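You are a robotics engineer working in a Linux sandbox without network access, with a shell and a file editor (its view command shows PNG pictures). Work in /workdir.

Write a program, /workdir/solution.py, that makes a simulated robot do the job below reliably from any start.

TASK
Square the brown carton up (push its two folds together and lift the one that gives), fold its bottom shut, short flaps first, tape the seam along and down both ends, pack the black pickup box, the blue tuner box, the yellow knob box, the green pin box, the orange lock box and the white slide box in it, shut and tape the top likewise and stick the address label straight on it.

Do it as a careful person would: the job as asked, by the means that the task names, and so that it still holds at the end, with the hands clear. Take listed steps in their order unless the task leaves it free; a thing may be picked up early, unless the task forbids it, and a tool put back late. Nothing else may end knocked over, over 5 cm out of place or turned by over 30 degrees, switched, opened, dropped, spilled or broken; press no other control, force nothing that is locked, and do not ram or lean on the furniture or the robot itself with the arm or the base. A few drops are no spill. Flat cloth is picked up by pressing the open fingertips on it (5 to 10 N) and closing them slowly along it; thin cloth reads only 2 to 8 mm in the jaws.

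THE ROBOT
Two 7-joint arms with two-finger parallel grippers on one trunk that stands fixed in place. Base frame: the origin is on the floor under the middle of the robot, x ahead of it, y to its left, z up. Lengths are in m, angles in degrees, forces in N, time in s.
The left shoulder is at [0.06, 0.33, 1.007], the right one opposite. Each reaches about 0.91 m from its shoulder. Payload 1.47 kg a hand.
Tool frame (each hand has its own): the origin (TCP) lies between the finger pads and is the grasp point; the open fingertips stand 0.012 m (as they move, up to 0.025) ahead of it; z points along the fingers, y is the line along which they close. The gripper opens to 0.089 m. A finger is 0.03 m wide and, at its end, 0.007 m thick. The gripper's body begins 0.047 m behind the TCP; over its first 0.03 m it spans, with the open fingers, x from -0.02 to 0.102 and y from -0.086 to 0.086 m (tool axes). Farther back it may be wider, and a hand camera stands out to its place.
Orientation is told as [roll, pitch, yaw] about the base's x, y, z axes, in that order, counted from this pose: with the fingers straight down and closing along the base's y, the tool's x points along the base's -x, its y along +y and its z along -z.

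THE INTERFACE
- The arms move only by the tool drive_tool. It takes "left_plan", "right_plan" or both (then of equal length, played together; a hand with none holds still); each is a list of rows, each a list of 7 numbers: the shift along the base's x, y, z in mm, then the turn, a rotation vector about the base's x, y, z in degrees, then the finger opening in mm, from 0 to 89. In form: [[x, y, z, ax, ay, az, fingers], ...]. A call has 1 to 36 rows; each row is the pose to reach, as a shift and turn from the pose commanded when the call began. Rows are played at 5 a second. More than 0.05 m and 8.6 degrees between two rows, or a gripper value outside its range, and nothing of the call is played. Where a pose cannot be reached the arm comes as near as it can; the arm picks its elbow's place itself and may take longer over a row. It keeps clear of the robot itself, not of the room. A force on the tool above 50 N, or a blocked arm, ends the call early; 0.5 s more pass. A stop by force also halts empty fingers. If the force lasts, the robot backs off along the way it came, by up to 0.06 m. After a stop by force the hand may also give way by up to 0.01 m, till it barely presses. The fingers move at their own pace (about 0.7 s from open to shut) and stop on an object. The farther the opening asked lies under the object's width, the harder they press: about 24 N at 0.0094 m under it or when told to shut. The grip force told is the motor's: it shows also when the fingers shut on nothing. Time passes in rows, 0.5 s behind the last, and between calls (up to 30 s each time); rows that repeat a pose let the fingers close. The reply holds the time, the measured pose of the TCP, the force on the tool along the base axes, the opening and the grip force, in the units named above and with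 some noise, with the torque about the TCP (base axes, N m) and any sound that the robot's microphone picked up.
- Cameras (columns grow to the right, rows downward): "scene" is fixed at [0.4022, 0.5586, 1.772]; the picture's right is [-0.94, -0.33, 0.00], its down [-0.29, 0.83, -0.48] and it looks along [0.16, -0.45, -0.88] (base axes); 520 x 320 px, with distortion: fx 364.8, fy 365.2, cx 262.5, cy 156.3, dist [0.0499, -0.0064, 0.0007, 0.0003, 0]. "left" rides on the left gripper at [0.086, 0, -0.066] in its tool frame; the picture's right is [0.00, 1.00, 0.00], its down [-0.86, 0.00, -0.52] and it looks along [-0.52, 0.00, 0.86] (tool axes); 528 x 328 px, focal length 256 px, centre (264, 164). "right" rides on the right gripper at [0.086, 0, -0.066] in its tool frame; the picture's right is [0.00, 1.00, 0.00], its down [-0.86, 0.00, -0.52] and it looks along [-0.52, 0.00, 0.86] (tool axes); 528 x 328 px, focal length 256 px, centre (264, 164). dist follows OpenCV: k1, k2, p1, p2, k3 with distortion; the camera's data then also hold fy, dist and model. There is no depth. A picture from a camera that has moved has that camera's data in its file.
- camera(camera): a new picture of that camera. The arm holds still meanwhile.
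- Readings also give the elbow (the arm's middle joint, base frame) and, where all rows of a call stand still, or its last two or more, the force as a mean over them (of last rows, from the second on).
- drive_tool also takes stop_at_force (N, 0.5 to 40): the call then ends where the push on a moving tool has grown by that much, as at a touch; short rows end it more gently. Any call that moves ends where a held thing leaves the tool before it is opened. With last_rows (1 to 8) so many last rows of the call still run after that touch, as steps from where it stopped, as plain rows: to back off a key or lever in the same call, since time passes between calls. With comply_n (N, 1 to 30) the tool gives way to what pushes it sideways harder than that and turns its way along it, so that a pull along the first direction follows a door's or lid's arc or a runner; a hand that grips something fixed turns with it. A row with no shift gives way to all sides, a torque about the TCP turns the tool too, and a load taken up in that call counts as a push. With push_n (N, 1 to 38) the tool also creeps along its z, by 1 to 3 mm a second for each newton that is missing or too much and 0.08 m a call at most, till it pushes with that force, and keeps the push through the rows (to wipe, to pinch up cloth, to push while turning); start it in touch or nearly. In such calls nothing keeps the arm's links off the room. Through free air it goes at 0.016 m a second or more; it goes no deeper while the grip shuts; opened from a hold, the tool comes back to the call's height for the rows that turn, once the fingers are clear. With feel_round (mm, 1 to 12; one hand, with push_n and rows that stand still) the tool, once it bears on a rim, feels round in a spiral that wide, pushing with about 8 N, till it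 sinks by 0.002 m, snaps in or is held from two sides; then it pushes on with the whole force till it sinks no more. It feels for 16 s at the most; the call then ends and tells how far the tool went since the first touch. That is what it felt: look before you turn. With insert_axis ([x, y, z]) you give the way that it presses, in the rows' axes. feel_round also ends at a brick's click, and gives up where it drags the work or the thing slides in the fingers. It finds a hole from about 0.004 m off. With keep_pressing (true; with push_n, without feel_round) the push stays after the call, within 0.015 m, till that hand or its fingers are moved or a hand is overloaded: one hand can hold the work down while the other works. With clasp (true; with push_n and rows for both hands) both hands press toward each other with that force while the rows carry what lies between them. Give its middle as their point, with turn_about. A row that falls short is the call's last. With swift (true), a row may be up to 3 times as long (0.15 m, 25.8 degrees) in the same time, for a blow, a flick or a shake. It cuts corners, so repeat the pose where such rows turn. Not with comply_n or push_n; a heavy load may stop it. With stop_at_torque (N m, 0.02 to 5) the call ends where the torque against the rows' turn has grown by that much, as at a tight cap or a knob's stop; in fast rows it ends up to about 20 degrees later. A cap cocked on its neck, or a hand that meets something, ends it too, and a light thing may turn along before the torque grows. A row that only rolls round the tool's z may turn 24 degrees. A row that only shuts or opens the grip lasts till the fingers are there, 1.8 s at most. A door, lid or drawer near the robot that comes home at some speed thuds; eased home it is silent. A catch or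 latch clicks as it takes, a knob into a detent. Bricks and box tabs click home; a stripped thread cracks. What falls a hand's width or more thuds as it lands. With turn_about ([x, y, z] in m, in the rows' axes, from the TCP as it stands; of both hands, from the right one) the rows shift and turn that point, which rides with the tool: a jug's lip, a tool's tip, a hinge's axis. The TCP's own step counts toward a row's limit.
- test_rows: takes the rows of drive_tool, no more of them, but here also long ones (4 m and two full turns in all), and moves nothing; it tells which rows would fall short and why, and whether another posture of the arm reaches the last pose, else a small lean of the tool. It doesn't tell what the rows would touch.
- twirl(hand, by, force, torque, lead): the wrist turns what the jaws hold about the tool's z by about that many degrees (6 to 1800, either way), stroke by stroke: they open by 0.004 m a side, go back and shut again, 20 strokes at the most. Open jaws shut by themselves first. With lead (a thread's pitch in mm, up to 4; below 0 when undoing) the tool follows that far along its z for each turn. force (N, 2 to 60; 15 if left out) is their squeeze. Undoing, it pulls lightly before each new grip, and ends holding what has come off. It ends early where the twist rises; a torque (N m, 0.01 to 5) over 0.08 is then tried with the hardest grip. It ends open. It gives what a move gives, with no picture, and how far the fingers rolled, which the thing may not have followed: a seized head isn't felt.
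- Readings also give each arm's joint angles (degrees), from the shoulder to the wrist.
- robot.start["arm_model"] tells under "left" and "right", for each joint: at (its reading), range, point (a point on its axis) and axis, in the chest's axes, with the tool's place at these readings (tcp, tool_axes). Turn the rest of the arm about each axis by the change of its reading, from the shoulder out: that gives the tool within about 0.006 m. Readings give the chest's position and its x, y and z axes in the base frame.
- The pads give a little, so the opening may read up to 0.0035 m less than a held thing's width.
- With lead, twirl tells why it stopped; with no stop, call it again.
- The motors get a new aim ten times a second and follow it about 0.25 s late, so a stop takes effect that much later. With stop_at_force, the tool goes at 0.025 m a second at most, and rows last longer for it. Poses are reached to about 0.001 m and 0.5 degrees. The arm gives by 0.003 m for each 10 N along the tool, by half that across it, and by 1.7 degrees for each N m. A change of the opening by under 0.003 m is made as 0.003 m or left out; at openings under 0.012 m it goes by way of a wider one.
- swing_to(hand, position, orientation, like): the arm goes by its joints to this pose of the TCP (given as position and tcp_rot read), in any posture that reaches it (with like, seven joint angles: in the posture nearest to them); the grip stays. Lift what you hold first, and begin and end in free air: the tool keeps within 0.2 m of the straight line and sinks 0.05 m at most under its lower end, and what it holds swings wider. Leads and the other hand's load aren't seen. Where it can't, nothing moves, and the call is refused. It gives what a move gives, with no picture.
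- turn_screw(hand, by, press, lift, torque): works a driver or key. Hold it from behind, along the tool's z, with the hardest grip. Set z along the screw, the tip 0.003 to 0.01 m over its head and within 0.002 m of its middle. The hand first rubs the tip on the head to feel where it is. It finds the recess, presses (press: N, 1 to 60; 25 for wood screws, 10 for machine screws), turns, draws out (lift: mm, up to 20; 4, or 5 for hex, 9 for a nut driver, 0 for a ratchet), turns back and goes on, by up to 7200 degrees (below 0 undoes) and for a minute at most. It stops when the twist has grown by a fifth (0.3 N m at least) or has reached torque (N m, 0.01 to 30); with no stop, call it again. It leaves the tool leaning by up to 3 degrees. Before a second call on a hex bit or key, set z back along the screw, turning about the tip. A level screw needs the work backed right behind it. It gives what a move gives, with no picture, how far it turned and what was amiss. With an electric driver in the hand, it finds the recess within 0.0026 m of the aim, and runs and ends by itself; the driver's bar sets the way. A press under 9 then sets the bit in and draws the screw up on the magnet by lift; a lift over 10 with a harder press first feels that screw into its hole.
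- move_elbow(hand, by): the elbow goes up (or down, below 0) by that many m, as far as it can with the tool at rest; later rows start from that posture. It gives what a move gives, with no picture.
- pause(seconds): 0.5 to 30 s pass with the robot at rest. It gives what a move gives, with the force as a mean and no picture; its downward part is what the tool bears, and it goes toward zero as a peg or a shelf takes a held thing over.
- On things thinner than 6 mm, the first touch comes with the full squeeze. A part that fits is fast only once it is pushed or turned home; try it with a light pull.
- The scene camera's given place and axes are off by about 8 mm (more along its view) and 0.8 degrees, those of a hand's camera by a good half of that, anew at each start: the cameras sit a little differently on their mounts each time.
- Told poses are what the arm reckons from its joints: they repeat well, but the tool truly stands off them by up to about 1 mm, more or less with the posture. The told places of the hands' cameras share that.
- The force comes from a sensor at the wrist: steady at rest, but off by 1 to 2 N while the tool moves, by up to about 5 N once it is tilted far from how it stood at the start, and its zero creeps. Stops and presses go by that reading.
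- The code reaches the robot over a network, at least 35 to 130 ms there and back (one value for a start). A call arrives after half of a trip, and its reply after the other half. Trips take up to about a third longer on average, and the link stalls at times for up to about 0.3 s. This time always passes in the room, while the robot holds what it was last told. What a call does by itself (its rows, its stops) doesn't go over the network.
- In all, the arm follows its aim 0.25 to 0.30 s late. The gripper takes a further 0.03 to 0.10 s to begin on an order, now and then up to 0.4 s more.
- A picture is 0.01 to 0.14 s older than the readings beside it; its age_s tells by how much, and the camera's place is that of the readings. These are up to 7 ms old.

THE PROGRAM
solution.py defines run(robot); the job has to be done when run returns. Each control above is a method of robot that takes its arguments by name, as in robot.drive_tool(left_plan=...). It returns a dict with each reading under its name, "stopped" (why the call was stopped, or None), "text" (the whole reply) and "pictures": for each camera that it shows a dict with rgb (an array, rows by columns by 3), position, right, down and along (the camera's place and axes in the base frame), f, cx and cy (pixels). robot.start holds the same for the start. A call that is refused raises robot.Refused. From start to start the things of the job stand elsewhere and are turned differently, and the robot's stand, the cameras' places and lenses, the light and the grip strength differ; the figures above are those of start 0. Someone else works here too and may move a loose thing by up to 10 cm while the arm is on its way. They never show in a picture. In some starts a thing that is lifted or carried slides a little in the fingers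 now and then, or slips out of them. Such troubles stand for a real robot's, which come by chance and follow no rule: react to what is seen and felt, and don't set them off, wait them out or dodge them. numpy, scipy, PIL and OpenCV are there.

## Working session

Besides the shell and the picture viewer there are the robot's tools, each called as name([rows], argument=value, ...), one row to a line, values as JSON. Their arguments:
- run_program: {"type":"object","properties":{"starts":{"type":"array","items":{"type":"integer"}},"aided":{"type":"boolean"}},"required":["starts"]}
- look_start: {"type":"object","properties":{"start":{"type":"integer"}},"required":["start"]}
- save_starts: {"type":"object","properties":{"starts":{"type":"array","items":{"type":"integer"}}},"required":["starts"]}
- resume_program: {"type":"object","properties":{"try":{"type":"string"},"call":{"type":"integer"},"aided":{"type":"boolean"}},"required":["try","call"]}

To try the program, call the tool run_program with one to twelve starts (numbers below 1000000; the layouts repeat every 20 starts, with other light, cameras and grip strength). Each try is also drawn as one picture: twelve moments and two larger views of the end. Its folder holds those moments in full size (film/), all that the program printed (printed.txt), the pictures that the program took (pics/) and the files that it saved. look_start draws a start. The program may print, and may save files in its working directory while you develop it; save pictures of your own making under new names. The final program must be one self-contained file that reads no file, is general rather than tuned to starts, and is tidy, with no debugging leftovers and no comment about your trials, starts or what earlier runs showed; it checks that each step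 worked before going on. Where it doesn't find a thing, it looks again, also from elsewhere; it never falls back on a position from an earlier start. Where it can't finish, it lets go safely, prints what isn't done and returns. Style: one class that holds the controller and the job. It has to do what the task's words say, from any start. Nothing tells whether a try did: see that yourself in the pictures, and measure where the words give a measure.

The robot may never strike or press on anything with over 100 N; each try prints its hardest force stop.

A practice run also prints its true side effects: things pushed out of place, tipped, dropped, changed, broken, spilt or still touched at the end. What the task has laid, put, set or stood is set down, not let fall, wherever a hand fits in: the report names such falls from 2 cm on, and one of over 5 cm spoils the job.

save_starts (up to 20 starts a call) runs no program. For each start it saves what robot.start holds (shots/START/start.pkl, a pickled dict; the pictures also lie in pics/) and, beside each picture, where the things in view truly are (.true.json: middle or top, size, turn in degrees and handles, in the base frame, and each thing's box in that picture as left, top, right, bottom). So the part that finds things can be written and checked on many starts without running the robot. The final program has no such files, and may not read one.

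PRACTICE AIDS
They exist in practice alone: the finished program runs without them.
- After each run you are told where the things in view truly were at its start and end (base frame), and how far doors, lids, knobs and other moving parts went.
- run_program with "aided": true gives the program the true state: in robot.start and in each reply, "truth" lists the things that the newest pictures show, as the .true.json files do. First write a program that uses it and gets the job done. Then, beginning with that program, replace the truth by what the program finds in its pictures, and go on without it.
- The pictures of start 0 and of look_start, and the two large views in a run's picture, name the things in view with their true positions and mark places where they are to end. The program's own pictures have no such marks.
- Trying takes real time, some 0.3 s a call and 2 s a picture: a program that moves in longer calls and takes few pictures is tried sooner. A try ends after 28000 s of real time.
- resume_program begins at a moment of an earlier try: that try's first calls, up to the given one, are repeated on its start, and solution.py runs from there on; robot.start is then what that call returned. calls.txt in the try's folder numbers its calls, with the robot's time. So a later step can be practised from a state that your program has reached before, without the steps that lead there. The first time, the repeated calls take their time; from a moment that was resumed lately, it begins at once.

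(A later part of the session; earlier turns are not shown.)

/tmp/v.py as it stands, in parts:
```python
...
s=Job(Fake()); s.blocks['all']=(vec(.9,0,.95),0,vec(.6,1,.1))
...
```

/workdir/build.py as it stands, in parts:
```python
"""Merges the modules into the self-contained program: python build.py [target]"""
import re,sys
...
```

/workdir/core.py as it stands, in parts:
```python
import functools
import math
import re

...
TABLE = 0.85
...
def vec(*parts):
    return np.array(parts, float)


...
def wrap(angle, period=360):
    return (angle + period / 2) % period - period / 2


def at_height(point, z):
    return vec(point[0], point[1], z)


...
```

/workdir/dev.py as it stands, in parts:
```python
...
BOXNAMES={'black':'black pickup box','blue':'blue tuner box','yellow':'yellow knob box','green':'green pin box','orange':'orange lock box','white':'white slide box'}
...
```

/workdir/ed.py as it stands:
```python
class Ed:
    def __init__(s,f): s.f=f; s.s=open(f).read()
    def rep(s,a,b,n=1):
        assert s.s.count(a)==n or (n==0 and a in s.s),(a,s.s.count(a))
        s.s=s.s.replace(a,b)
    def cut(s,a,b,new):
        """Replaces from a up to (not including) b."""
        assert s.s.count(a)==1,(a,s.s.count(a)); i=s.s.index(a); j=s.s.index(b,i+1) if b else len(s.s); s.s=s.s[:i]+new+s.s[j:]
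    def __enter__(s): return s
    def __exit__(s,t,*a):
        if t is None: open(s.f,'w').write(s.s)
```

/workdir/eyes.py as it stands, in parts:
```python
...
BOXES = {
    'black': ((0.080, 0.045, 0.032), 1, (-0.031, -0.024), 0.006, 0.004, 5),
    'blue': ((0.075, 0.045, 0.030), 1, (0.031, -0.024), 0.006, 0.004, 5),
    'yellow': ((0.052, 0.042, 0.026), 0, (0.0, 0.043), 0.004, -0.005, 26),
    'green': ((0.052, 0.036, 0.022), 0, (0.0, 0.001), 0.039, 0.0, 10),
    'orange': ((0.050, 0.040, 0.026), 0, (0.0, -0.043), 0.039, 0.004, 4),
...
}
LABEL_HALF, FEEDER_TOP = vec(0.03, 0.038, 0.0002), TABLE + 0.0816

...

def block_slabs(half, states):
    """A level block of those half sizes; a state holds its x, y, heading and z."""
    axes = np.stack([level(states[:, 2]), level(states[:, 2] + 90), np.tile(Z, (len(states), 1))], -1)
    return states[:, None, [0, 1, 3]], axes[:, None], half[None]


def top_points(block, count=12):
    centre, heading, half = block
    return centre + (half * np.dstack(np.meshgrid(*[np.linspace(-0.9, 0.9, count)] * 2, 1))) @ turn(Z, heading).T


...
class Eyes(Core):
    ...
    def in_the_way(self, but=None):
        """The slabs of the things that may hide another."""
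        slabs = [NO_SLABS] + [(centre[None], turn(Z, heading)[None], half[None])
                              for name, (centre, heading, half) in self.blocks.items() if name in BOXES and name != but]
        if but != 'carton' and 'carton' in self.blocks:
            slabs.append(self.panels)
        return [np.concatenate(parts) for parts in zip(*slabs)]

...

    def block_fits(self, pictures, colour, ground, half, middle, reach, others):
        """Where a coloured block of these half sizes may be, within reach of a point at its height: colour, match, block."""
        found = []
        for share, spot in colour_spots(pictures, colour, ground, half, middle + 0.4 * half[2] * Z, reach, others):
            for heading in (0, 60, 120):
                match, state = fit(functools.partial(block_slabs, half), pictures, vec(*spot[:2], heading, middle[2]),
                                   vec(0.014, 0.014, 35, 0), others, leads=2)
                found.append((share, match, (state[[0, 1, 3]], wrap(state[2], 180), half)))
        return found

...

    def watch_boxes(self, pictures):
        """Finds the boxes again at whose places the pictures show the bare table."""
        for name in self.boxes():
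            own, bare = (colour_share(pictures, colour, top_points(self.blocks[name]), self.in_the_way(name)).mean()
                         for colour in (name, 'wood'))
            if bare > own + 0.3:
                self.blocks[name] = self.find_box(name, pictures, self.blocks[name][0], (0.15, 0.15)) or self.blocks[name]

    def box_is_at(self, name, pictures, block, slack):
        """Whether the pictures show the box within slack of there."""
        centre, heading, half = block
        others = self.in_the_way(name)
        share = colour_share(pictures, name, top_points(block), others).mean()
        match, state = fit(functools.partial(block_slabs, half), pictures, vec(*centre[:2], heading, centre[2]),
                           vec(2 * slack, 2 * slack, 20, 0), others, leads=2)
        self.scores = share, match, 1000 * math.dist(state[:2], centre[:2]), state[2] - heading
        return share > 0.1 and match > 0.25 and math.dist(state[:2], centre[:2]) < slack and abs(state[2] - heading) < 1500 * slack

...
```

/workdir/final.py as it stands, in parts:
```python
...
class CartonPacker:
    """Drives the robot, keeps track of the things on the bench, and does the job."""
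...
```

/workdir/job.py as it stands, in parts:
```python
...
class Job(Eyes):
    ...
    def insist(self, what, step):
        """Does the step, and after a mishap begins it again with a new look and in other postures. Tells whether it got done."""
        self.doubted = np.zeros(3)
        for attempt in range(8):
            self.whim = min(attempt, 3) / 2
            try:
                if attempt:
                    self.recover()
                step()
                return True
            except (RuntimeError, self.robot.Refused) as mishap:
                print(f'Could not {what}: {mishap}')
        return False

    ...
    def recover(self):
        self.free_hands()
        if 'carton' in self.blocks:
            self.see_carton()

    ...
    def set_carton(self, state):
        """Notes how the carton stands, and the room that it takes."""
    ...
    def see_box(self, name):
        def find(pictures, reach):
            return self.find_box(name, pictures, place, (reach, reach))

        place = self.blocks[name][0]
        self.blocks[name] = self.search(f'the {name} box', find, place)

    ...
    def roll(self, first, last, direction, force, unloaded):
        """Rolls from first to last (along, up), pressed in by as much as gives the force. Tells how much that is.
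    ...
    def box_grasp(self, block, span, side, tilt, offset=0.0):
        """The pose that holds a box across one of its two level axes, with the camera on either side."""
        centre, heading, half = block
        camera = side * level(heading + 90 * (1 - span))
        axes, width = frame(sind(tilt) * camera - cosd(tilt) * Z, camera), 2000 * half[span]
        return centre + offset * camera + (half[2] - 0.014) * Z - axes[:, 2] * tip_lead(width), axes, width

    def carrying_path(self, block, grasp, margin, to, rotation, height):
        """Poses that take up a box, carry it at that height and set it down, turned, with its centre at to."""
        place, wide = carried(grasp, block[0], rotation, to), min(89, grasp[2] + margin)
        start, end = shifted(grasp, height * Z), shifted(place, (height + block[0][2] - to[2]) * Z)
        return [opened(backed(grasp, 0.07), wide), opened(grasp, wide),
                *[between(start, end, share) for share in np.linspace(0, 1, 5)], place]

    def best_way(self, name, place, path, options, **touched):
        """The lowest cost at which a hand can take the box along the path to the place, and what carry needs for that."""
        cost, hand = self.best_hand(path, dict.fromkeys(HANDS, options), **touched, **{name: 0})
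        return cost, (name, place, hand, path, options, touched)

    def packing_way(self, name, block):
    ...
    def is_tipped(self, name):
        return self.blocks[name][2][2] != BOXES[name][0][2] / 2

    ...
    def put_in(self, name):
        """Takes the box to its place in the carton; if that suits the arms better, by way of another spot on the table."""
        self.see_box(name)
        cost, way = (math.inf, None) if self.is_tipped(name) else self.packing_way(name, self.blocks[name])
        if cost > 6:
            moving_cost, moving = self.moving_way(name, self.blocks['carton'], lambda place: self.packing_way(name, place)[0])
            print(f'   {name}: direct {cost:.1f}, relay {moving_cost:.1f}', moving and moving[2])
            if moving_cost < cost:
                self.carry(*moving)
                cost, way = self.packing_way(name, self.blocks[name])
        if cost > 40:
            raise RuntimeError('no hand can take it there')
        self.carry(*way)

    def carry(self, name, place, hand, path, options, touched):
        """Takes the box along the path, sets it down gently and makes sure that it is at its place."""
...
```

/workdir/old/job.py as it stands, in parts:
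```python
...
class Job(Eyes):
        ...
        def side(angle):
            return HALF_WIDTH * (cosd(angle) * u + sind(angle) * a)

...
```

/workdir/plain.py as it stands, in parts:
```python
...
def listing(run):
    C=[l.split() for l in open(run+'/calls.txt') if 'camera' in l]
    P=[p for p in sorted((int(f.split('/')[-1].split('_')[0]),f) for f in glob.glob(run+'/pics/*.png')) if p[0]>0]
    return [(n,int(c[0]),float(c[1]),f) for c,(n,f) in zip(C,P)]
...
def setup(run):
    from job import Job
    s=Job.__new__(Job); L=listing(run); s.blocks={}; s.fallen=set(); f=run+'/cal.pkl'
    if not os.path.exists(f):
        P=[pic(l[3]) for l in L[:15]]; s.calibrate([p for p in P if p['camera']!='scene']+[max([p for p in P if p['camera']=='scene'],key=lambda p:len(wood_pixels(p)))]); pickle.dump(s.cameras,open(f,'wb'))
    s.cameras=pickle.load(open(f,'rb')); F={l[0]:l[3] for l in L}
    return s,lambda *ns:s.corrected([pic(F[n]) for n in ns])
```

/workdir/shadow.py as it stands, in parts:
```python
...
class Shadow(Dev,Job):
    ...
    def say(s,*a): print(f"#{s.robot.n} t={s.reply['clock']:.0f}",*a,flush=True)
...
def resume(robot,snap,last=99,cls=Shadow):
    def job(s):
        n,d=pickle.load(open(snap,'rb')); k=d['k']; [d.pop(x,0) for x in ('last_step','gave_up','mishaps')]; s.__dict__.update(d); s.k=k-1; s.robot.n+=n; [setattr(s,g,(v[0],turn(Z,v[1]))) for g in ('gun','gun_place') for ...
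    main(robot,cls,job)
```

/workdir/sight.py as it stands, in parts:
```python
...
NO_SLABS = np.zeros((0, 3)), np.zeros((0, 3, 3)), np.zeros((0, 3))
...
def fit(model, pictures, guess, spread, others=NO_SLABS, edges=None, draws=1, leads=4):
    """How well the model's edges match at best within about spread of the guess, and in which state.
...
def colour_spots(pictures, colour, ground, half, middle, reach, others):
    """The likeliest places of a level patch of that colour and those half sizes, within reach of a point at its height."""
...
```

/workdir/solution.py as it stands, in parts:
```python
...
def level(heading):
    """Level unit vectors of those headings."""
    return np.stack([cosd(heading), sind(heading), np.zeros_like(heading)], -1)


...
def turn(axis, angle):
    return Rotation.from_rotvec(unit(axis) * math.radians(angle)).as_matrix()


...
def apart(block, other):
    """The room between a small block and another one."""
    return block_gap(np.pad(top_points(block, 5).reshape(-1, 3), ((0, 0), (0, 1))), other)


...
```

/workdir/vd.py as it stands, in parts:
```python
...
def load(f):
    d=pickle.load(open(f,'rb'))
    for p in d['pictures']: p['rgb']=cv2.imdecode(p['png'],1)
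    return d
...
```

View /workdir/m.png

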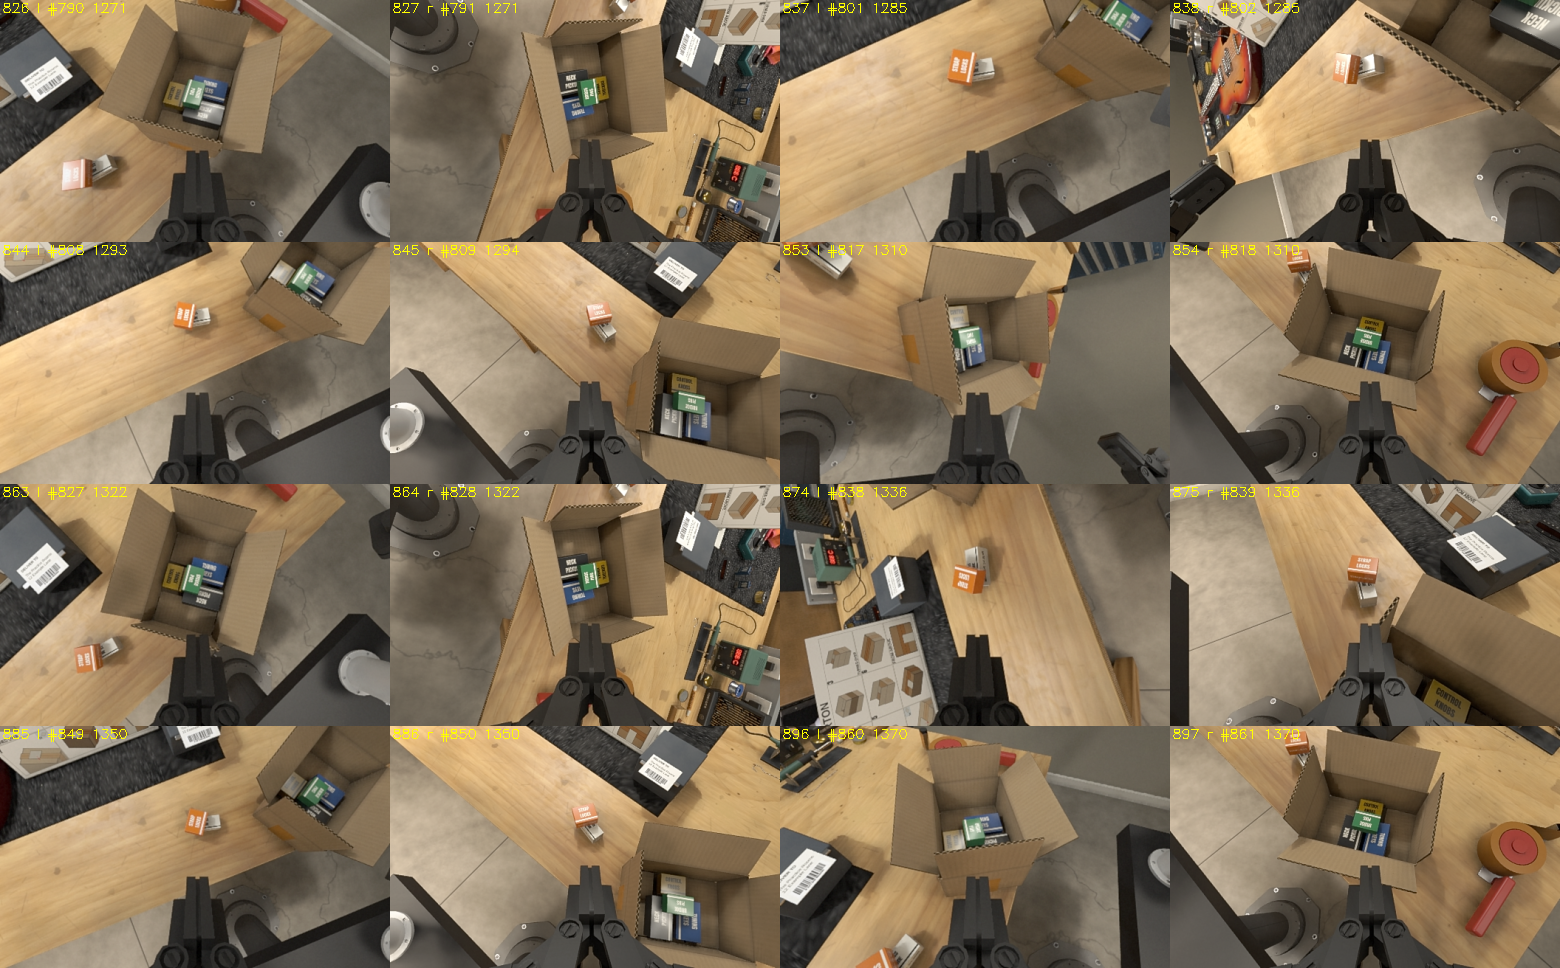

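```bash
cd /workdir && cat > /tmp/e.py <<'EOF'
from ed import Ed
with Ed('eyes.py') as e:
    e.cut('def block_slabs(','def top_points','''def block_slabs(half, states):
    """A block of those half sizes; a state holds its x, y, heading, z, pitch and roll."""
    return states[:, None, [0, 1, 3]], Rotation.from_euler('ZYX', states[:, [2, 4, 5]], degrees=True).as_matrix()[:, None], half[None]


''')
    e.cut('    def block_fits(','    def watch_boxes','''    def block_fits(self, pictures, colour, ground, half, middle, reach, others, propped=False):
        """Where a coloured block of these half sizes may be, within reach of a point at its height: colour, match, block.

        One that is propped on something may be higher, and lean to any side."""
        found, middle = [], middle + 0.016 * propped * Z
        spread = vec(0.014, 0.014, 35, *propped * vec(0.016, 18, 18))
        for share, spot in colour_spots(pictures, colour, ground, half, middle + 0.4 * half[2] * Z, reach, others):
            for heading, tilt in itertools.product((0, 60, 120), LEANS[:5 if propped else 1]):
                match, state = fit(functools.partial(block_slabs, half), pictures, vec(*spot[:2], heading, middle[2], *tilt),
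                                   spread, others, leads=2)
                found.append((share, match, (state[[0, 1, 3]], wrap(state[2], 180), half)))
                self.tilts = getattr(self, 'tilts', {}) | {match: state[4:].round()}  # dbg
        return found

    def likeliest(self, found, enough=0.33):
        _, match, block = max(found, key=lambda one: math.sqrt(one[0]) * one[1], default=(0, 0, None))
        self.scores = _, match, *getattr(self, 'tilts', {}).get(match, ())
        return block if match > enough else None

    def find_label(self, pictures, middle, reach, ground='black'):
        return self.likeliest(self.block_fits(pictures, 'white', ground, LABEL_HALF, middle, reach, NO_SLABS))

    def find_box(self, name, pictures, middle, reach):
        """Centre, heading and half sizes of a box; after a fall, it may lie on any of its faces, or on another thing."""
        def fits(propped):
            return [found for half in faces for found in self.block_fits(
                pictures, name, 'wood', half, at_height(middle, TABLE + half[2]), reach, self.in_the_way(name), propped)]

        faces = vec(*BOXES[name][0])[[(0, 1, 2), (0, 2, 1), (1, 2, 0)][:3 if name in self.fallen else 1], ] / 2
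        level_fits = fits(False)
        return self.likeliest(level_fits, 0.45) or self.likeliest(level_fits + (fits(True) if name in self.fallen else []))

''')
    e.rep("""        match, state = fit(functools.partial(block_slabs, half), pictures, vec(*centre[:2], heading, centre[2]),
                           vec(2 * slack, 2 * slack, 20, 0), others, leads=2)""","""        match, state = fit(functools.partial(block_slabs, half), pictures, vec(*centre[:2], heading, centre[2], 0, 0),
                           vec(2 * slack, 2 * slack, 20, 0, 0, 0), others, leads=2)""")
    e.rep("LABEL_HALF, FEEDER_TOP =","LEANS = (0, 0), (25, 0), (-25, 0), (0, 25), (0, -25)\nLABEL_HALF, FEEDER_TOP =")
with Ed('core.py') as e:
    e.rep("import functools\n","import functools\nimport itertools\n")
with Ed('build.py') as e:
    e.rep("import functools\n","import functools\nimport itertools\n")
EOF
PYTHONPATH=. python /tmp/e.py; cat > /tmp/t.py <<'EOF'
from plain import *
from job import *
import time,re
run='runs/103_start203'
L=listing(run); s,P=setup(run)
s.blocks={'white':(vec(.59,.092,.865),-104,vec(.034,.015,.015))}; s.set_carton(vec(.559,-.153,-60,90,0,0,-45,-45,0,1)); s.fallen={'orange'}
place=vec(.6,.05,.863)
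for ns,reach in (((735,736,737),.2),((742,743,744),.14),((752,753,754),.25),((826,827,828),.2),((837,838,839),.14),((844,845,846),.25),((874,875,876),.14)):
    t=time.time(); r=s.find_box('orange',P(*ns),place,(reach,reach)); print(ns,np.round(s.scores,2),r and (r[0].round(3),round(r[1]),r[2]),round(time.time()-t))
EOF
OMP_NUM_THREADS=1 PYTHONPATH=.:$PYTHONPATH python /tmp/t.py; cat leantest.py
```

```text
(735, 736, 737) [0 0] None 2
(742, 743, 744) [ 0.49  0.49 -3.   -2.  ] (array([0.598, 0.112, 0.892]), -35, array([0.025, 0.02 , 0.013])) 18
(752, 753, 754) [ 0.56  0.46 -2.    2.  ] (array([0.597, 0.112, 0.892]), -33, array([0.025, 0.02 , 0.013])) 20
(826, 827, 828) [0.13 0.49 2.   0.  ] (array([0.598, 0.111, 0.886]), -36, array([0.025, 0.02 , 0.013])) 12
(837, 838, 839) [ 0.55  0.48 -2.    3.  ] (array([0.597, 0.114, 0.894]), -35, array([0.025, 0.02 , 0.013])) 15
(844, 845, 846) [ 0.51  0.49  3.   -0.  ] (array([0.598, 0.112, 0.891]), -36, array([0.025, 0.02 , 0.013])) 19
(874, 875, 876) [ 0.5   0.52 -0.    0.  ] (array([0.597, 0.113, 0.892]), -34, array([0.025, 0.02 , 0.013])) 19
import sys,os; sys.path.insert(0,'/workdir')
from shadow import *
CASES={100:('left',45,'left',95),103:('right',45,'right',70),105:('left',85,'right',110),109:('right',25,'left',50)}
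class T(Shadow):
    brace=None
    def flap_pose(s,kind,hand,option,angle,face):
        if hand!=s.brace: return Job.flap_pose(s,kind,hand,option,angle,face)
        return shifted(Job.flap_pose(s,kind,hand,option,min(angle,0)/2,face),-.065*Z)
    def lean(s,hand,angle):
        s.brace=HANDS[hand=='left']; s.say('TEST lean',hand,angle); old=s.state[4:6].copy(); s.testing=np.where([hand=='left',hand=='right'],.55*angle,old)
        try: s.bend_flaps('short',min(old)-15,angle,.3*angle,6,(25,35))
        finally: s.brace=None
    def see_carton(s,**k):
        if s.brace and 'short' in k: k['short']=s.testing
        Job.see_carton(s,**k)
    def insist(s,what,step):
        c=CASES.get(int(os.getcwd().split('start')[-1]))
        if c and what=='spread its flaps': s.lean(*c[:2])
        if c and what=='fold the short top flaps': s.lean(*c[2:])
        return Shadow.insist(s,what,step)
def run(robot): main(robot,T)
```

```bash
cd /workdir && cat > /tmp/t.py <<'EOF'
import glob,re
for f in sorted(glob.glob('runs/*/log.txt')):
    L=open(f,errors='ignore').read()
    for m in re.finditer(r'Could not pack the (\w+) box: (a thing slipped[^\n]*|the \w+ box is not at its place)\n(.*?)(?=STEP|Could not|\Z)',L,re.S):
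        seg=m.group(3); print(f[5:-8],m.group(1),m.group(2)[:16],'RETAKEN' if 'carry:' in seg else 'accepted',re.findall(r'box '+m.group(1)+r' (\[.*)',seg)[:1])
EOF
python /tmp/t.py | cut -c1-170; grep -c "slipped" runs/099*/printed.txt runs/103*/printed.txt | tr '\n' ' '; grep -h "pack.*slipped" runs/*/printed.txt | wc -l
```

```text
093_start48 orange a thing slipped  RETAKEN ['[0 0] NONE ']
093_start50 blue a thing slipped  RETAKEN ['[0.76 0.57] err [ 2.6 -6.5  0. ] -0.1 at [0.431 0.019] -53']
096_start48 blue a thing slipped  RETAKEN ['[0.46 0.32] NONE ']
096_start48 blue a thing slipped  RETAKEN ['[0.74 0.58] err [ 2.8 -3.   0. ] 0.6 at [0.534 0.1  ] 42']
096_start48 orange a thing slipped  RETAKEN ['[0 0] NONE ']
096_start48 orange a thing slipped  RETAKEN ['[0 0] NONE ']
096_start48 orange a thing slipped  accepted []
096_start51 orange a thing slipped  RETAKEN ['[0.46 0.53] err [-1.6 -3.8  0. ] -0.5 at [0.632 0.118] -4']
096_start52 green a thing slipped  RETAKEN ['[0.52 0.42] err [-0.1  0.8  0. ] -1.5 at [ 0.507 -0.023] -56']
096_start52 white a thing slipped  RETAKEN ['[0.78 0.46] err [0.6 1.  0. ] -0.7 at [0.613 0.013] 18']
096_start58 orange a thing slipped  RETAKEN ['[0.55 0.25] NONE ']
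096_start58 white a thing slipped  RETAKEN ['[0.77 0.64] err [-3.3 -0.7  0. ] 0.1 at [0.461 0.108] -5']
102_start100 black the black box is accepted ['[0.42 0.56] err [ 2.1 -4.2 -6. ] 0.5 at [ 0.487 -0.13 ] 25']
102_start114 orange a thing slipped  RETAKEN ['[0.27 0.49] err [ 0.5 -1.6  0. ] -1.7 at [0.546 0.04 ] 81']
runs/099_start60/printed.txt:0 runs/099_start64/printed.txt:1 runs/099_start68/printed.txt:1 runs/099_start70/printed.txt:1 runs/099_start72/printed.txt:0 runs/099_start74/printed.txt:0 runs/099_start76/printed.txt:1 runs/099_start77/printed.txt:0 runs/099_start78/printed.txt:0 runs/099_start79/printed.txt:1 runs/103_start200/printed.txt:0 runs/103_start201/printed.txt:0 runs/103_start202/printed.txt:3 runs/103_start203/printed.txt:1 runs/103_start204/printed.txt:0 runs/103_start205/printed.txt:0 runs/103_start206/printed.txt:1 runs/103_start207/printed.txt:0 runs/103_start208/printed.txt:0 runs/103_start209/printed.txt:0 6
```

```bash
cd /workdir && cat > /tmp/e.py <<'EOF'
from ed import Ed
with Ed('job.py') as e:
    e.rep("for attempt in range(8):","for attempt in range(12):")
    e.rep("""        cost, way = (math.inf, None) if self.is_tipped(name) else self.packing_way(name, self.blocks[name])
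""","""        centre, _, half = self.blocks[name]
        awry = self.is_tipped(name) or centre[2] - half[2] > TABLE + 0.002
        cost, way = (math.inf, None) if awry else self.packing_way(name, self.blocks[name])
""")
EOF
PYTHONPATH=. python /tmp/e.py; cat > proptest.py <<'EOF'
import sys,os; sys.path.insert(0,'/workdir')
from shadow import *
# box: (support, direction from the support's long axis, how far its centre is beyond the support's edge, its heading to that direction)
CASES={'black':('white',90,.010,0),'blue':('yellow',0,.008,0),'yellow':('white',90,.007,20),'green':('white',90,-.008,50),'orange':('white',90,.006,90)}
class T(Shadow):
    def stage(s,name):
        sup,ang,over,hd=CASES[name]; s.see_box(sup); s.see_box(name); c,h,half=s.blocks[sup]; block=s.blocks[name]; best=1e9,None
        for d in (h+ang,h+ang+180):
            at=c+level(d)*(half[1 if ang else 0]+over)
            for flip in (0,180):
                place=at_height(at,TABLE+2*half[2]+block[2][2]+.001),d+hd+flip,block[2]
                if min([apart((at_height(at+.012*level(d),TABLE),)+place[1:],b) for n,b in s.blocks.items() if n not in(name,sup)])<.002: continue
                def path(hand,option,place=place):
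                    g=s.box_grasp(block,1,option[0],option[1]); return s.carrying_path(block,g,14,place[0],turn(Z,place[1]-block[1]),.06)
                best=min(best,s.best_way(name,place,path,[(sd,t) for t in (20,0,40) for sd in (1,-1)],**{sup:0}),key=lambda o:o[0])
        s.say('TEST stage',name,best[0])
        if best[0]<30:
            try: s.carry(*best[1])
            except RuntimeError as e: s.say('TEST',e)
            s.fallen.add(name); s.recover()
            t=s.known.get(BOXNAMES[name]); s.say('TEST truth',t and {k:t[k] for k in('centre','yaw','tilt')})
    def insist(s,what,step):
        for n in CASES:
            if what==f'pack the {n} box' and not hasattr(s,'did'+n):
                setattr(s,'did'+n,1)
                try: s.stage(n)
                except RuntimeError as e: s.say('TEST failed',e); s.recover()
        return Shadow.insist(s,what,step)
def run(robot): resume(robot,'/workdir/runs/102_start116/snap14.pkl',20,T)
EOF
cp proptest.py solution.py; python - <<'EOF'
import pickle,sys; sys.path.insert(0,'/workdir')
print(pickle.load(open('/workdir/runs/102_start116/snap14.pkl','rb'))[0])
EOF
grep -a "Could not\|STEP 14" runs/102_start116/log.txt
```

```text
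477
#477 t=750 STEP 14 pack the black box
```

resume_program(try="102_start116", call=477, aided=true)

```text
start 116: the program ran to its end; ended at 1831 s after 654 calls; force stops 0; side effects: none; picture: runs/104_start116/film.png
truly, at the start (base frame, m): brown carton middle [0.472, -0.083, 0.852], turned -88.0 degrees; black pickup box middle [0.396, 0.118, 0.866], turned 175.0 degrees; brown carton inside top [0.432, -0.085, 0.923], turned -88.0 degrees; blue tuner box middle [0.406, 0.261, 0.865], turned -121.0 degrees; yellow knob box middle [0.486, 0.154, 0.863], turned 68.0 degrees; green pin box middle [0.518, 0.287, 0.861], turned -5.0 degrees; orange lock box middle [0.586, 0.069, 0.863], turned -110.0 degrees; white slide box middle [0.603, 0.203, 0.865], turned -82.0 degrees; address label middle [0.67, -0.011, 0.932], turned -90.0 degrees; brown carton left bottom flap middle [0.393, -0.051, 0.858], turned to 0.0 degrees (shut 90.0, open 0.0); brown carton front bottom flap middle [0.391, -0.087, 0.852], turned to 0.0 degrees (shut 90.0, open 0.0); brown carton left wall middle [0.47, -0.048, 0.858], turned to 2.0 degrees (shut 90.0, open 0.0); brown carton back bottom flap middle [0.397, -0.226, 0.861], turned to 0.0 degrees (shut 90.0, open 0.0); brown carton back wall middle [0.478, -0.223, 0.861], turned to 178.0 degrees (shut 90.0, open 0.0); brown carton left top flap middle [0.548, -0.045, 0.858], turned to 0.0 degrees (shut 90.0, open 0.0); brown carton front top flap middle [0.553, -0.079, 0.852], turned to 0.0 degrees (shut 90.0, open 0.0)
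truly, at the end (base frame, m): brown carton middle [0.421, -0.225, 0.897], turned 112.0 degrees; black pickup box middle [0.454, -0.181, 0.872], turned -157.0 degrees; blue tuner box middle [0.477, -0.233, 0.871], turned 23.0 degrees; yellow knob box middle [0.527, -0.18, 0.866], turned 113.0 degrees; green pin box middle [0.489, -0.194, 0.898], turned -68.0 degrees; orange lock box middle [0.449, -0.212, 0.9], turned -67.0 degrees; white slide box middle [0.531, -0.18, 0.894], turned -68.0 degrees; address label middle [0.67, -0.011, 0.932], turned -90.0 degrees; brown carton back top flap middle [0.577, -0.161, 0.969], turned to -43.1 degrees (shut 90.0, open 0.0); brown carton right top flap middle [0.448, -0.099, 0.975], turned to -0.0 degrees (shut 90.0, open 0.0); brown carton left top flap middle [0.528, -0.297, 0.975], turned to -0.0 degrees (shut 90.0, open 0.0); brown carton front top flap middle [0.397, -0.235, 0.968], turned to -46.6 degrees (shut 90.0, open 0.0); brown carton back wall middle [0.554, -0.17, 0.897], turned to 90.7 degrees (shut 90.0, open 0.0); brown carton right wall middle [0.448, -0.099, 0.897], turned to 89.3 degrees (shut 90.0, open 0.0); brown carton left wall middle [0.528, -0.297, 0.897], turned to 89.3 degrees (shut 90.0, open 0.0); brown carton back bottom flap middle [0.521, -0.183, 0.852], turned to 90.0 degrees (shut 90.0, open 0.0)
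truly, parts that move: brown carton left bottom flap turns from 90 (shut) to 0 (open) degrees: 0 at the start, 0 to 153.4 on the way, 89.8 at the end; brown carton front bottom flap turns from 90 (shut) to 0 (open) degrees: 0 at the start, 0 to 90.4 on the way, 90.1 at the end; brown carton left wall turns from 90 (shut) to 0 (open) degrees: 2 at the start, 2 to 135 on the way, 89.3 at the end; brown carton back bottom flap turns from 90 (shut) to 0 (open) degrees: 0 at the start, -2.1 to 90.4 on the way, 90 at the end; brown carton back wall turns from 90 (shut) to 0 (open) degrees: 178 at the start, 45 to 178 on the way, 90.7 at the end; brown carton left top flap turns from 90 (shut) to 0 (open) degrees: 0 at the start, 0 to 0 on the way, -0 at the end; brown carton front top flap turns from 90 (shut) to 0 (open) degrees: 0 at the start, -80.7 to 1.4 on the way, -46.6 at the end; brown carton back top flap turns from 90 (shut) to 0 (open) degrees: 0 at the start, -75.3 to 1.7 on the way, -43.1 at the end
paused mishaps 8 call 1131 t=1831 real 919 cpu 226
```

```bash
cd /workdir && grep -av "look:\|carton \[\|there True" runs/104_start116/log.txt | cut -c1-170
```

```text
#485 t=759  d41 box white [0.63 0.52 0.   0.  ] err [1.2 0.7 0. ] 0.1 at [0.604 0.204] -82
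#492 t=766  d42 box black [0.46 0.62 0.   0.  ] err [0.4 0.9 0. ] 1.0 at [0.396 0.119] -4
#492 t=766 TEST stage black 0.47148817403738763
   carry: [(1, 20)] cost 0.5 L 0.1 R 0.4 gap 222
#502 t=780  d43 is_at black True [ 0.63  0.66  1.09 -0.31] err [0.4 0.9 0. ] 1.0 at [0.396 0.119] -4
#510 t=794 TILTED black pickup box 32
#510 t=794 BAD d44 is_at black True [ 0.47  0.54  7.17 -7.75] err [12.4  1.2 12. ] 0.1 at [0.579 0.2  ] 368
#510 t=794 RECOVER
#521 t=808 TEST truth {'centre': [0.566, 0.199, 0.885], 'yaw': -172.0, 'tilt': 32}
#521 t=808 STEP 14 pack the black box
#532 t=822 TILTED black pickup box 32
#532 t=822 BAD d46 box black [  0.33   0.61 -30.    -0.  ] err [ 0.1  5.8 -5.3] 1.3 at [0.566 0.205] 9
#543 t=863 TILTED black pickup box 32
#543 t=863  d47 box black [  0.51   0.49 -30.     1.  ] err [-0.2 -0.3  0.8] 1.5 at [0.566 0.199] 10
   black: direct inf, relay 0.9 right
   carry: [(1, 1, 20, 18)] cost 0.6 L 0.1 R 0.5 gap 236
#553 t=894 TILTED black pickup box 32
#553 t=894  d48 is_at black True [0.57 0.38 2.99 0.4 ] err [-0.2 -0.3  0.8] 1.5 at [0.566 0.199] 10
#560 t=909 BAD d49 is_at black True [0.51 0.71 8.34 2.  ] err [-7.6 -2.   0. ] -2.5 at [0.404 0.045] 10
   carry: [(1, 20)] cost 0.3 L 0.0 R 0.3 gap 308
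#563 t=912 BAD d50 is_at black False BAD [0.38 0.73 7.96 1.68] err [-7.6 -2.   0. ] -2.5 at [0.404 0.045] 10
Could not pack the black box: the black box is not where it was
#563 t=912 RECOVER
#583 t=935  d52 box black [0.47 0.65 0.   0.  ] err [0.2 1.5 0. ] 0.4 at [0.412 0.049] 12
   carry: [(1, 11)] cost 1.0 L 0.0 R 1.0 gap 91
#589 t=943  d53 is_at black True [ 0.34  0.74  1.44 -1.2 ] err [0.2 1.5 0. ] 0.4 at [0.412 0.049] 12
#600 t=969 TILTED black pickup box 7
#600 t=969  d55 is_at black True [0.59 0.45 2.34 0.28] err [-0.6  1.2  0. ] -0.8 at [ 0.455 -0.179] 22
#613 t=984  d56 box yellow [0.87 0.55 0.   0.  ] err [0.  1.5 0. ] 0.2 at [0.486 0.156] 68
#620 t=991  d57 box blue [0.7  0.62 0.   0.  ] err [-0.6  1.4  0. ] 0.5 at [0.405 0.262] 60
#620 t=991 TEST stage blue 0.49112369093687946
   carry: [(1, 20)] cost 0.4 L 0.0 R 0.4 gap 74
#625 t=998  d58 is_at blue True [ 0.59  0.78  1.77 -0.57] err [-0.6  1.4  0. ] 0.5 at [0.405 0.262] 60
#633 t=1014 TILTED blue tuner box 31
#633 t=1014 BAD d59 is_at blue True [ 0.4   0.46 10.29 -0.89] err [-1.4 -8.9 10. ] 0.2 at [0.499 0.187] 68
#633 t=1014 RECOVER
#647 t=1033 TEST truth {'centre': [0.5, 0.196, 0.882], 'yaw': -112.0, 'tilt': 31}
#647 t=1033 STEP 15 pack the blue box
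#657 t=1045 TILTED blue tuner box 31
#657 t=1045 BAD d61 box blue [0.32 0.46 1.   5.  ] err [-20.2 -46.4   2.4] -89.9 at [0.48 0.15] -22
#668 t=1068 TILTED blue tuner box 31
#668 t=1068  d62 box blue [ 0.53  0.63 30.    6.  ] err [-0.1  0.8 -0.3] 1.5 at [0.5   0.197] 70
   blue: direct inf, relay 1.0 right
   carry: [(1, 1, 20, 18)] cost 0.4 L 0.0 R 0.4 gap 104
#673 t=1087 TILTED blue tuner box 31
#673 t=1087  d63 is_at blue True [0.6  0.53 2.01 0.32] err [-0.1  0.8 -0.3] 1.5 at [0.5   0.197] 70
#681 t=1102 BAD d64 is_at blue True [ 0.5   0.74  8.36 -1.18] err [-1.6  7.   0. ] 1.5 at [0.404 0.045] 115
   carry: [(1, 20)] cost 0.5 L 0.0 R 0.5 gap 179
#685 t=1106 BAD d65 is_at blue False BAD [ 0.53  0.81  8.75 -1.41] err [-1.6  7.   0. ] 1.5 at [0.404 0.045] 115
Could not pack the blue box: the blue box is not where it was
#685 t=1106 RECOVER
#713 t=1141  d67 box blue [0.42 0.67 0.   0.  ] err [0.9 0.8 0. ] 0.5 at [0.407 0.039] -67
   carry: [(1, 20)] cost 0.7 L 0.1 R 0.6 gap 321
#723 t=1154  d68 is_at blue True [ 0.61  0.76  0.67 -0.25] err [0.9 0.8 0. ] 0.5 at [0.407 0.039] -67
#734 t=1181 TILTED blue tuner box 7
#734 t=1181  d70 is_at blue True [0.56 0.6  3.23 1.07] err [ 0.6 -1.3  0. ] -0.9 at [ 0.478 -0.234] 22
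#746 t=1193  d71 box white [0.63 0.53 0.   0.  ] err [0.7 0.3 0. ] -0.0 at [0.605 0.203] -82
#754 t=1201  d72 box yellow [0.41 0.55 0.   0.  ] err [1.5 0.  0. ] -0.5 at [0.486 0.152] 69
#754 t=1201 TEST stage yellow 0.43782366807774364
   carry: [(1, 20)] cost 0.5 L 0.0 R 0.5 gap 108
#760 t=1211  d73 is_at yellow True [ 0.69  0.67  0.78 -0.1 ] err [1.5 0.  0. ] -0.5 at [0.486 0.152] 69
#768 t=1225 TILTED yellow knob box 90
#768 t=1225 BAD d74 is_at yellow False BAD [  0.23   0.41  14.22 -18.9 ] err [26.9 11.3 18. ] 9.0 at [0.583 0.2  ] 388
#768 t=1225 TEST the yellow box is not at its place
#768 t=1225 RECOVER
#780 t=1239 TEST truth {'centre': [0.556, 0.189, 0.876], 'yaw': -161.0, 'tilt': 90}
#780 t=1239 STEP 16 pack the yellow box
#791 t=1254 TILTED yellow knob box 90
#791 t=1254 BAD d76 box yellow [0.52 0.58 0.   0.  ] err [-0.9  2.2  0. ] 88.4 at [0.555 0.191] -73
#802 t=1269 TILTED yellow knob box 90
#802 t=1269 BAD d77 box yellow [0.64 0.56 0.   0.  ] err [0.5 0.8 0. ] -88.9 at [0.557 0.19 ] -70
   yellow: direct inf, relay 1.7 right
   carry: [(0, 1, 62, 18)] cost 0.8 L 0.0 R 0.8 gap 84
#807 t=1278 TILTED yellow knob box 90
#807 t=1278 BAD d78 is_at yellow True [ 0.77  0.66  1.45 -0.78] err [0.5 0.8 0. ] -88.9 at [0.557 0.19 ] -70
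#815 t=1296  d79 is_at yellow True [0.76 0.7  1.06 0.5 ] err [ 1.4 -1.   0. ] -0.9 at [0.404 0.045] 20
   carry: [(-1, 20)] cost 1.0 L 0.0 R 0.9 gap 57
#822 t=1304  d80 is_at yellow True [0.73 0.69 1.19 1.11] err [ 1.4 -1.   0. ] -0.9 at [0.404 0.045] 20
#833 t=1330  d82 is_at yellow True [0.65 0.59 0.62 0.78] err [ 1.1 -0.4  1. ] -0.9 at [ 0.528 -0.18 ] -68
#842 t=1339  d83 box white [0.61 0.54 0.   0.  ] err [1.  0.6 0. ] -0.0 at [0.605 0.204] -82
#848 t=1345  d84 box green [0.65 0.53 0.   0.  ] err [0.9 1.2 0. ] 0.4 at [0.519 0.288] -5
#848 t=1345 TEST stage green 0.5667932226266583
   carry: [(1, 20)] cost 0.6 L 0.5 R 0.1 gap 484
#860 t=1365  d85 is_at green True [0.61 0.73 1.32 0.74] err [0.9 1.2 0. ] 0.4 at [0.519 0.288] -5
#868 t=1379  d86 is_at green True [0.46 0.68 1.16 1.16] err [1.  1.6 1. ] -0.0 at [0.612 0.205] 58
#868 t=1379 RECOVER
#879 t=1392 TEST truth {'centre': [0.611, 0.203, 0.891], 'yaw': 58.0, 'tilt': 0}
#879 t=1392 STEP 17 pack the green box
#887 t=1401 BAD d88 box green [  0.4    0.38   8.   -13.  ] err [-34.3 -37.5  -2.6] -86.5 at [0.577 0.166] -28
#899 t=1425  d89 box green [ 0.38  0.53 -2.   -1.  ] err [ 2.3  1.5 -2.5] 1.0 at [0.613 0.204] 59
   green: direct inf, relay 1.9 left
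   carry: [(0, -1, 20, 18)] cost 1.5 L 1.4 R 0.1 gap 363
#909 t=1457  d90 is_at green True [ 0.58  0.66  2.42 -0.96] err [ 2.3  1.5 -2.5] 1.0 at [0.613 0.204] 59
#917 t=1475  d91 is_at green True [0.55 0.62 1.9  0.32] err [ 0.4 -1.   0. ] -0.0 at [0.404 0.045] 59
   carry: [(1, 20)] cost 0.5 L 0.1 R 0.4 gap 283
#928 t=1491  d92 is_at green True [0.54 0.71 1.23 0.49] err [ 0.4 -1.   0. ] -0.0 at [0.404 0.045] 59
#939 t=1516  d94 is_at green True [0.52 0.47 1.57 0.51] err [-0.  -0.7  2. ] -0.1 at [ 0.489 -0.196] -68
#951 t=1529  d95 box white [0.64 0.53 0.   0.  ] err [0.8 0.9 0. ] 0.7 at [0.605 0.204] -81
#959 t=1536  d96 box orange [0.38 0.56 0.   0.  ] err [1.4 0.6 0. ] -0.4 at [0.587 0.07 ] 70
#959 t=1536 TEST stage orange 0.8836282348340084
   carry: [(-1, 40)] cost 0.9 L 0.9 R 0.0 gap 132
#964 t=1544  d97 is_at orange True [0.5  0.65 1.97 0.55] err [1.4 0.6 0. ] -0.4 at [0.587 0.07 ] 70
#972 t=1558 TILTED orange lock box 90
#972 t=1558 BAD d98 is_at orange False BAD [ 0.19  0.53 21.78  3.7 ] err [-14.4  -3.9  18. ] -4.3 at [0.626 0.207] 99
#972 t=1558 TEST the orange box is not at its place
#972 t=1558 RECOVER
#981 t=1568 TEST truth {'centre': [0.64, 0.211, 0.876], 'yaw': -77.0, 'tilt': 90}
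#981 t=1568 STEP 18 pack the orange box
#989 t=1576 TILTED orange lock box 90
#989 t=1576 BAD d100 box orange [0 0] NONE 
#1000 t=1589 TILTED orange lock box 90
#1000 t=1589 BAD d101 box orange [0.24 0.53 0.   0.  ] err [ 3.8  2.7 -6. ] -0.5 at [0.644 0.214] -77
   orange: direct inf, relay 11.1 right
   carry: [(0, 1, 62, 18)] cost 10.6 L 0.0 R 10.6 gap 75
       r: strain 0.3@1.0/8 q=[26, 52, 34, 80, -112, 47, 110] short 0 white -1@1.0
#1010 t=1616 TILTED orange lock box 90
#1010 t=1616 BAD d102 is_at orange True [0.52 0.58 1.65 0.68] err [ 3.8  2.7 -6. ] -0.5 at [0.644 0.214] -77
   width 66.0
Could not pack the orange box: the box is not between the fingers
#1013 t=1623 RECOVER
#1035 t=1650 TILTED orange lock box 90
#1035 t=1650 BAD d104 box orange [  0.11   0.31 -25.   -54.  ] NONE 
#1049 t=1678 TILTED orange lock box 90
#1049 t=1678 BAD d105 box orange [0.27 0.54 0.   0.  ] err [ 3.1  3.4 -6. ] -1.0 at [0.646 0.214] -82
   orange: direct inf, relay 12.1 right
   carry: [(0, 1, 62, 18)] cost 11.7 L 0.1 R 11.6 gap 214
       r: strain 0.3@1.0/8 q=[32, 52, 28, 77, -106, 49, 110] short 0 white -2@1.0
#1061 t=1706 TILTED orange lock box 90
#1061 t=1706 BAD d106 is_at orange True [0.61 0.58 1.89 1.27] err [ 3.1  3.4 -6. ] -1.0 at [0.646 0.214] -82
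#1069 t=1723 TILTED orange lock box 180
#1069 t=1723  d107 is_at orange True [0.77 0.8  0.17 0.73] err [-0.6 -0.   0. ] -0.0 at [0.429 0.045] -82
   carry: [(1, 20)] cost 0.4 L 0.0 R 0.4 gap 330
#1073 t=1727 TILTED orange lock box 180
#1073 t=1727  d108 is_at orange True [0.77 0.77 0.57 0.63] err [-0.6 -0.   0. ] -0.0 at [0.429 0.045] -82
#1084 t=1752 TILTED orange lock box 177
#1084 t=1752  d110 is_at orange True [0.76 0.61 1.61 0.94] err [-0.4 -1.8  2. ] -0.7 at [ 0.449 -0.214] -68
#1084 t=1752 STEP 19 pack the white box
#1096 t=1764  d111 box white [0.67 0.52 0.   0.  ] err [0.5 1.1 0. ] 0.3 at [0.603 0.2  ] -88
   white: direct 79.8, relay 1.0 left
   carry: [(1, 1, 20, 18)] cost 0.5 L 0.4 R 0.1 gap 381
#1104 t=1778  d112 is_at white True [ 0.63  0.74  4.28 -0.85] err [0.5 1.1 0. ] 0.3 at [0.603 0.2  ] -88
#1112 t=1794  d113 is_at white True [0.51 0.71 0.75 0.19] err [-0.6  1.   0. ] 0.3 at [0.404 0.045] -88
   carry: [(1, 20)] cost 0.6 L 0.1 R 0.5 gap 275
#1120 t=1806  d114 is_at white True [0.69 0.75 1.05 0.47] err [-0.6  1.   0. ] 0.3 at [0.404 0.045] -88
#1131 t=1831  d116 is_at white True [ 0.62  0.67  2.27 -0.5 ] err [-1.9 -0.8  1. ] 0.3 at [ 0.529 -0.181] -68
#1131 t=1831 STEP 20 fold the short top flaps
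#1131 t=1831 paused
```

```bash
cd /workdir && cat > /tmp/e.py <<'EOF'
from ed import Ed
with Ed('eyes.py') as e:
    e.rep("""    return states[:, None, [0, 1, 3]], Rotation.from_euler('ZYX', states[:, [2, 4, 5]], degrees=True).as_matrix()[:, None], half[None]
""","""    axes = Rotation.from_euler('ZYX', states[:, [2, 4, 5]], degrees=True).as_matrix()
    return states[:, None, [0, 1, 3]], axes[:, None], half[None]
""")
    e.rep("""        faces = vec(*BOXES[name][0])[[(0, 1, 2), (0, 2, 1), (1, 2, 0)][:3 if name in self.fallen else 1], ] / 2
        level_fits = fits(False)
        return self.likeliest(level_fits, 0.45) or self.likeliest(level_fits + (fits(True) if name in self.fallen else []))
""","""        half, fallen = vec(*BOXES[name][0]) / 2, name in self.fallen
        faces = [half, half[[0, 2, 1]], half[[1, 2, 0]]] if fallen else [half]
        flat = fits(False)
        return self.likeliest(flat, 0.45) or self.likeliest(flat + fits(True) if fallen else flat)
""")
    e.rep("""            return [found for half in faces for found in self.block_fits(
                pictures, name, 'wood', half, at_height(middle, TABLE + half[2]), reach, self.in_the_way(name), propped)]
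""","""            return [found for face in faces for found in self.block_fits(
                pictures, name, 'wood', face, at_height(middle, TABLE + face[2]), reach, self.in_the_way(name), propped)]
""")
    e.rep("""                self.tilts = getattr(self, 'tilts', {}) | {match: state[4:].round()}  # dbg
""","")
    e.rep(""", *getattr(self, 'tilts', {}).get(match, ())""","")
EOF
PYTHONPATH=. python /tmp/e.py && python build.py && python /tmp/lint.py && cat > /tmp/t.py <<'EOF'
from plain import *
import final,time
run='runs/103_start203'
s0,P=setup(run); s=final.CartonPacker.__new__(final.CartonPacker)
s.blocks={'white':(vec(.59,.092,.865),-104,vec(.034,.015,.015))}; s.set_carton(vec(.559,-.153,-60,90,0,0,-45,-45,0,1)); s.fallen={'orange'}
print(s.find_box('orange',P(742,743,744),vec(.6,.05,.863),(.14,.14)))
print(s.find_box('white',P(742,743,744),vec(.6,.05,.863),(.14,.14)))
print(s.find_label(P(742,743,744),vec(.77,.04,.932),(.14,.14)))
EOF
OMP_NUM_THREADS=1 PYTHONPATH=.:$PYTHONPATH python /tmp/t.py; cp final.py solution.py; mkdir -p old/c12; cp core.py sight.py eyes.py job.py final.py old/c12/; cat > watch.py <<'EOF'
"""Notes when each run's pictures arrive (real time)."""
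import glob,os,sys,time
seen={}; out=open('/workdir/watch.log','a',buffering=1); end=time.time()+9000
while time.time()<end:
    for d in glob.glob(f'/workdir/runs/{sys.argv[1]}_*/pics'):
        n=max([int(f.split('_')[0]) for f in os.listdir(d) if f[0].isdigit()],default=0)
        if seen.get(d)!=n: seen[d]=n; print(time.strftime('%H:%M:%S'),d.split('/')[-2],n,file=out)
    time.sleep(5)
EOF
nohup python watch.py 105 >/dev/null 2>&1 &
```

```text
2136 lines, widest 132
undefined set()
unused method __init__
attrs never read set()
self attrs undefined set()
(array([0.59756089, 0.11155495, 0.89218096]), np.float64(-34.941330081075286), array([0.025, 0.02 , 0.013]))
None
(array([0.76870239, 0.03998143, 0.932     ]), np.float64(-0.5729134485725353), array([0.03  , 0.038 , 0.0002]))
```

```bash
cd /workdir && wc -l solution.py && cmp solution.py final.py && python -c "import ast;ast.parse(open('solution.py').read());print('ok')" && ls runs | tail -5 && ps aux | grep watch.py | head
```

```text
2136 solution.py
ok
103_start206
103_start207
103_start208
103_start209
104_start116
agent    17362  0.0  0.0   4324  2664 ?        S    16:34   0:00 grep watch.py
```

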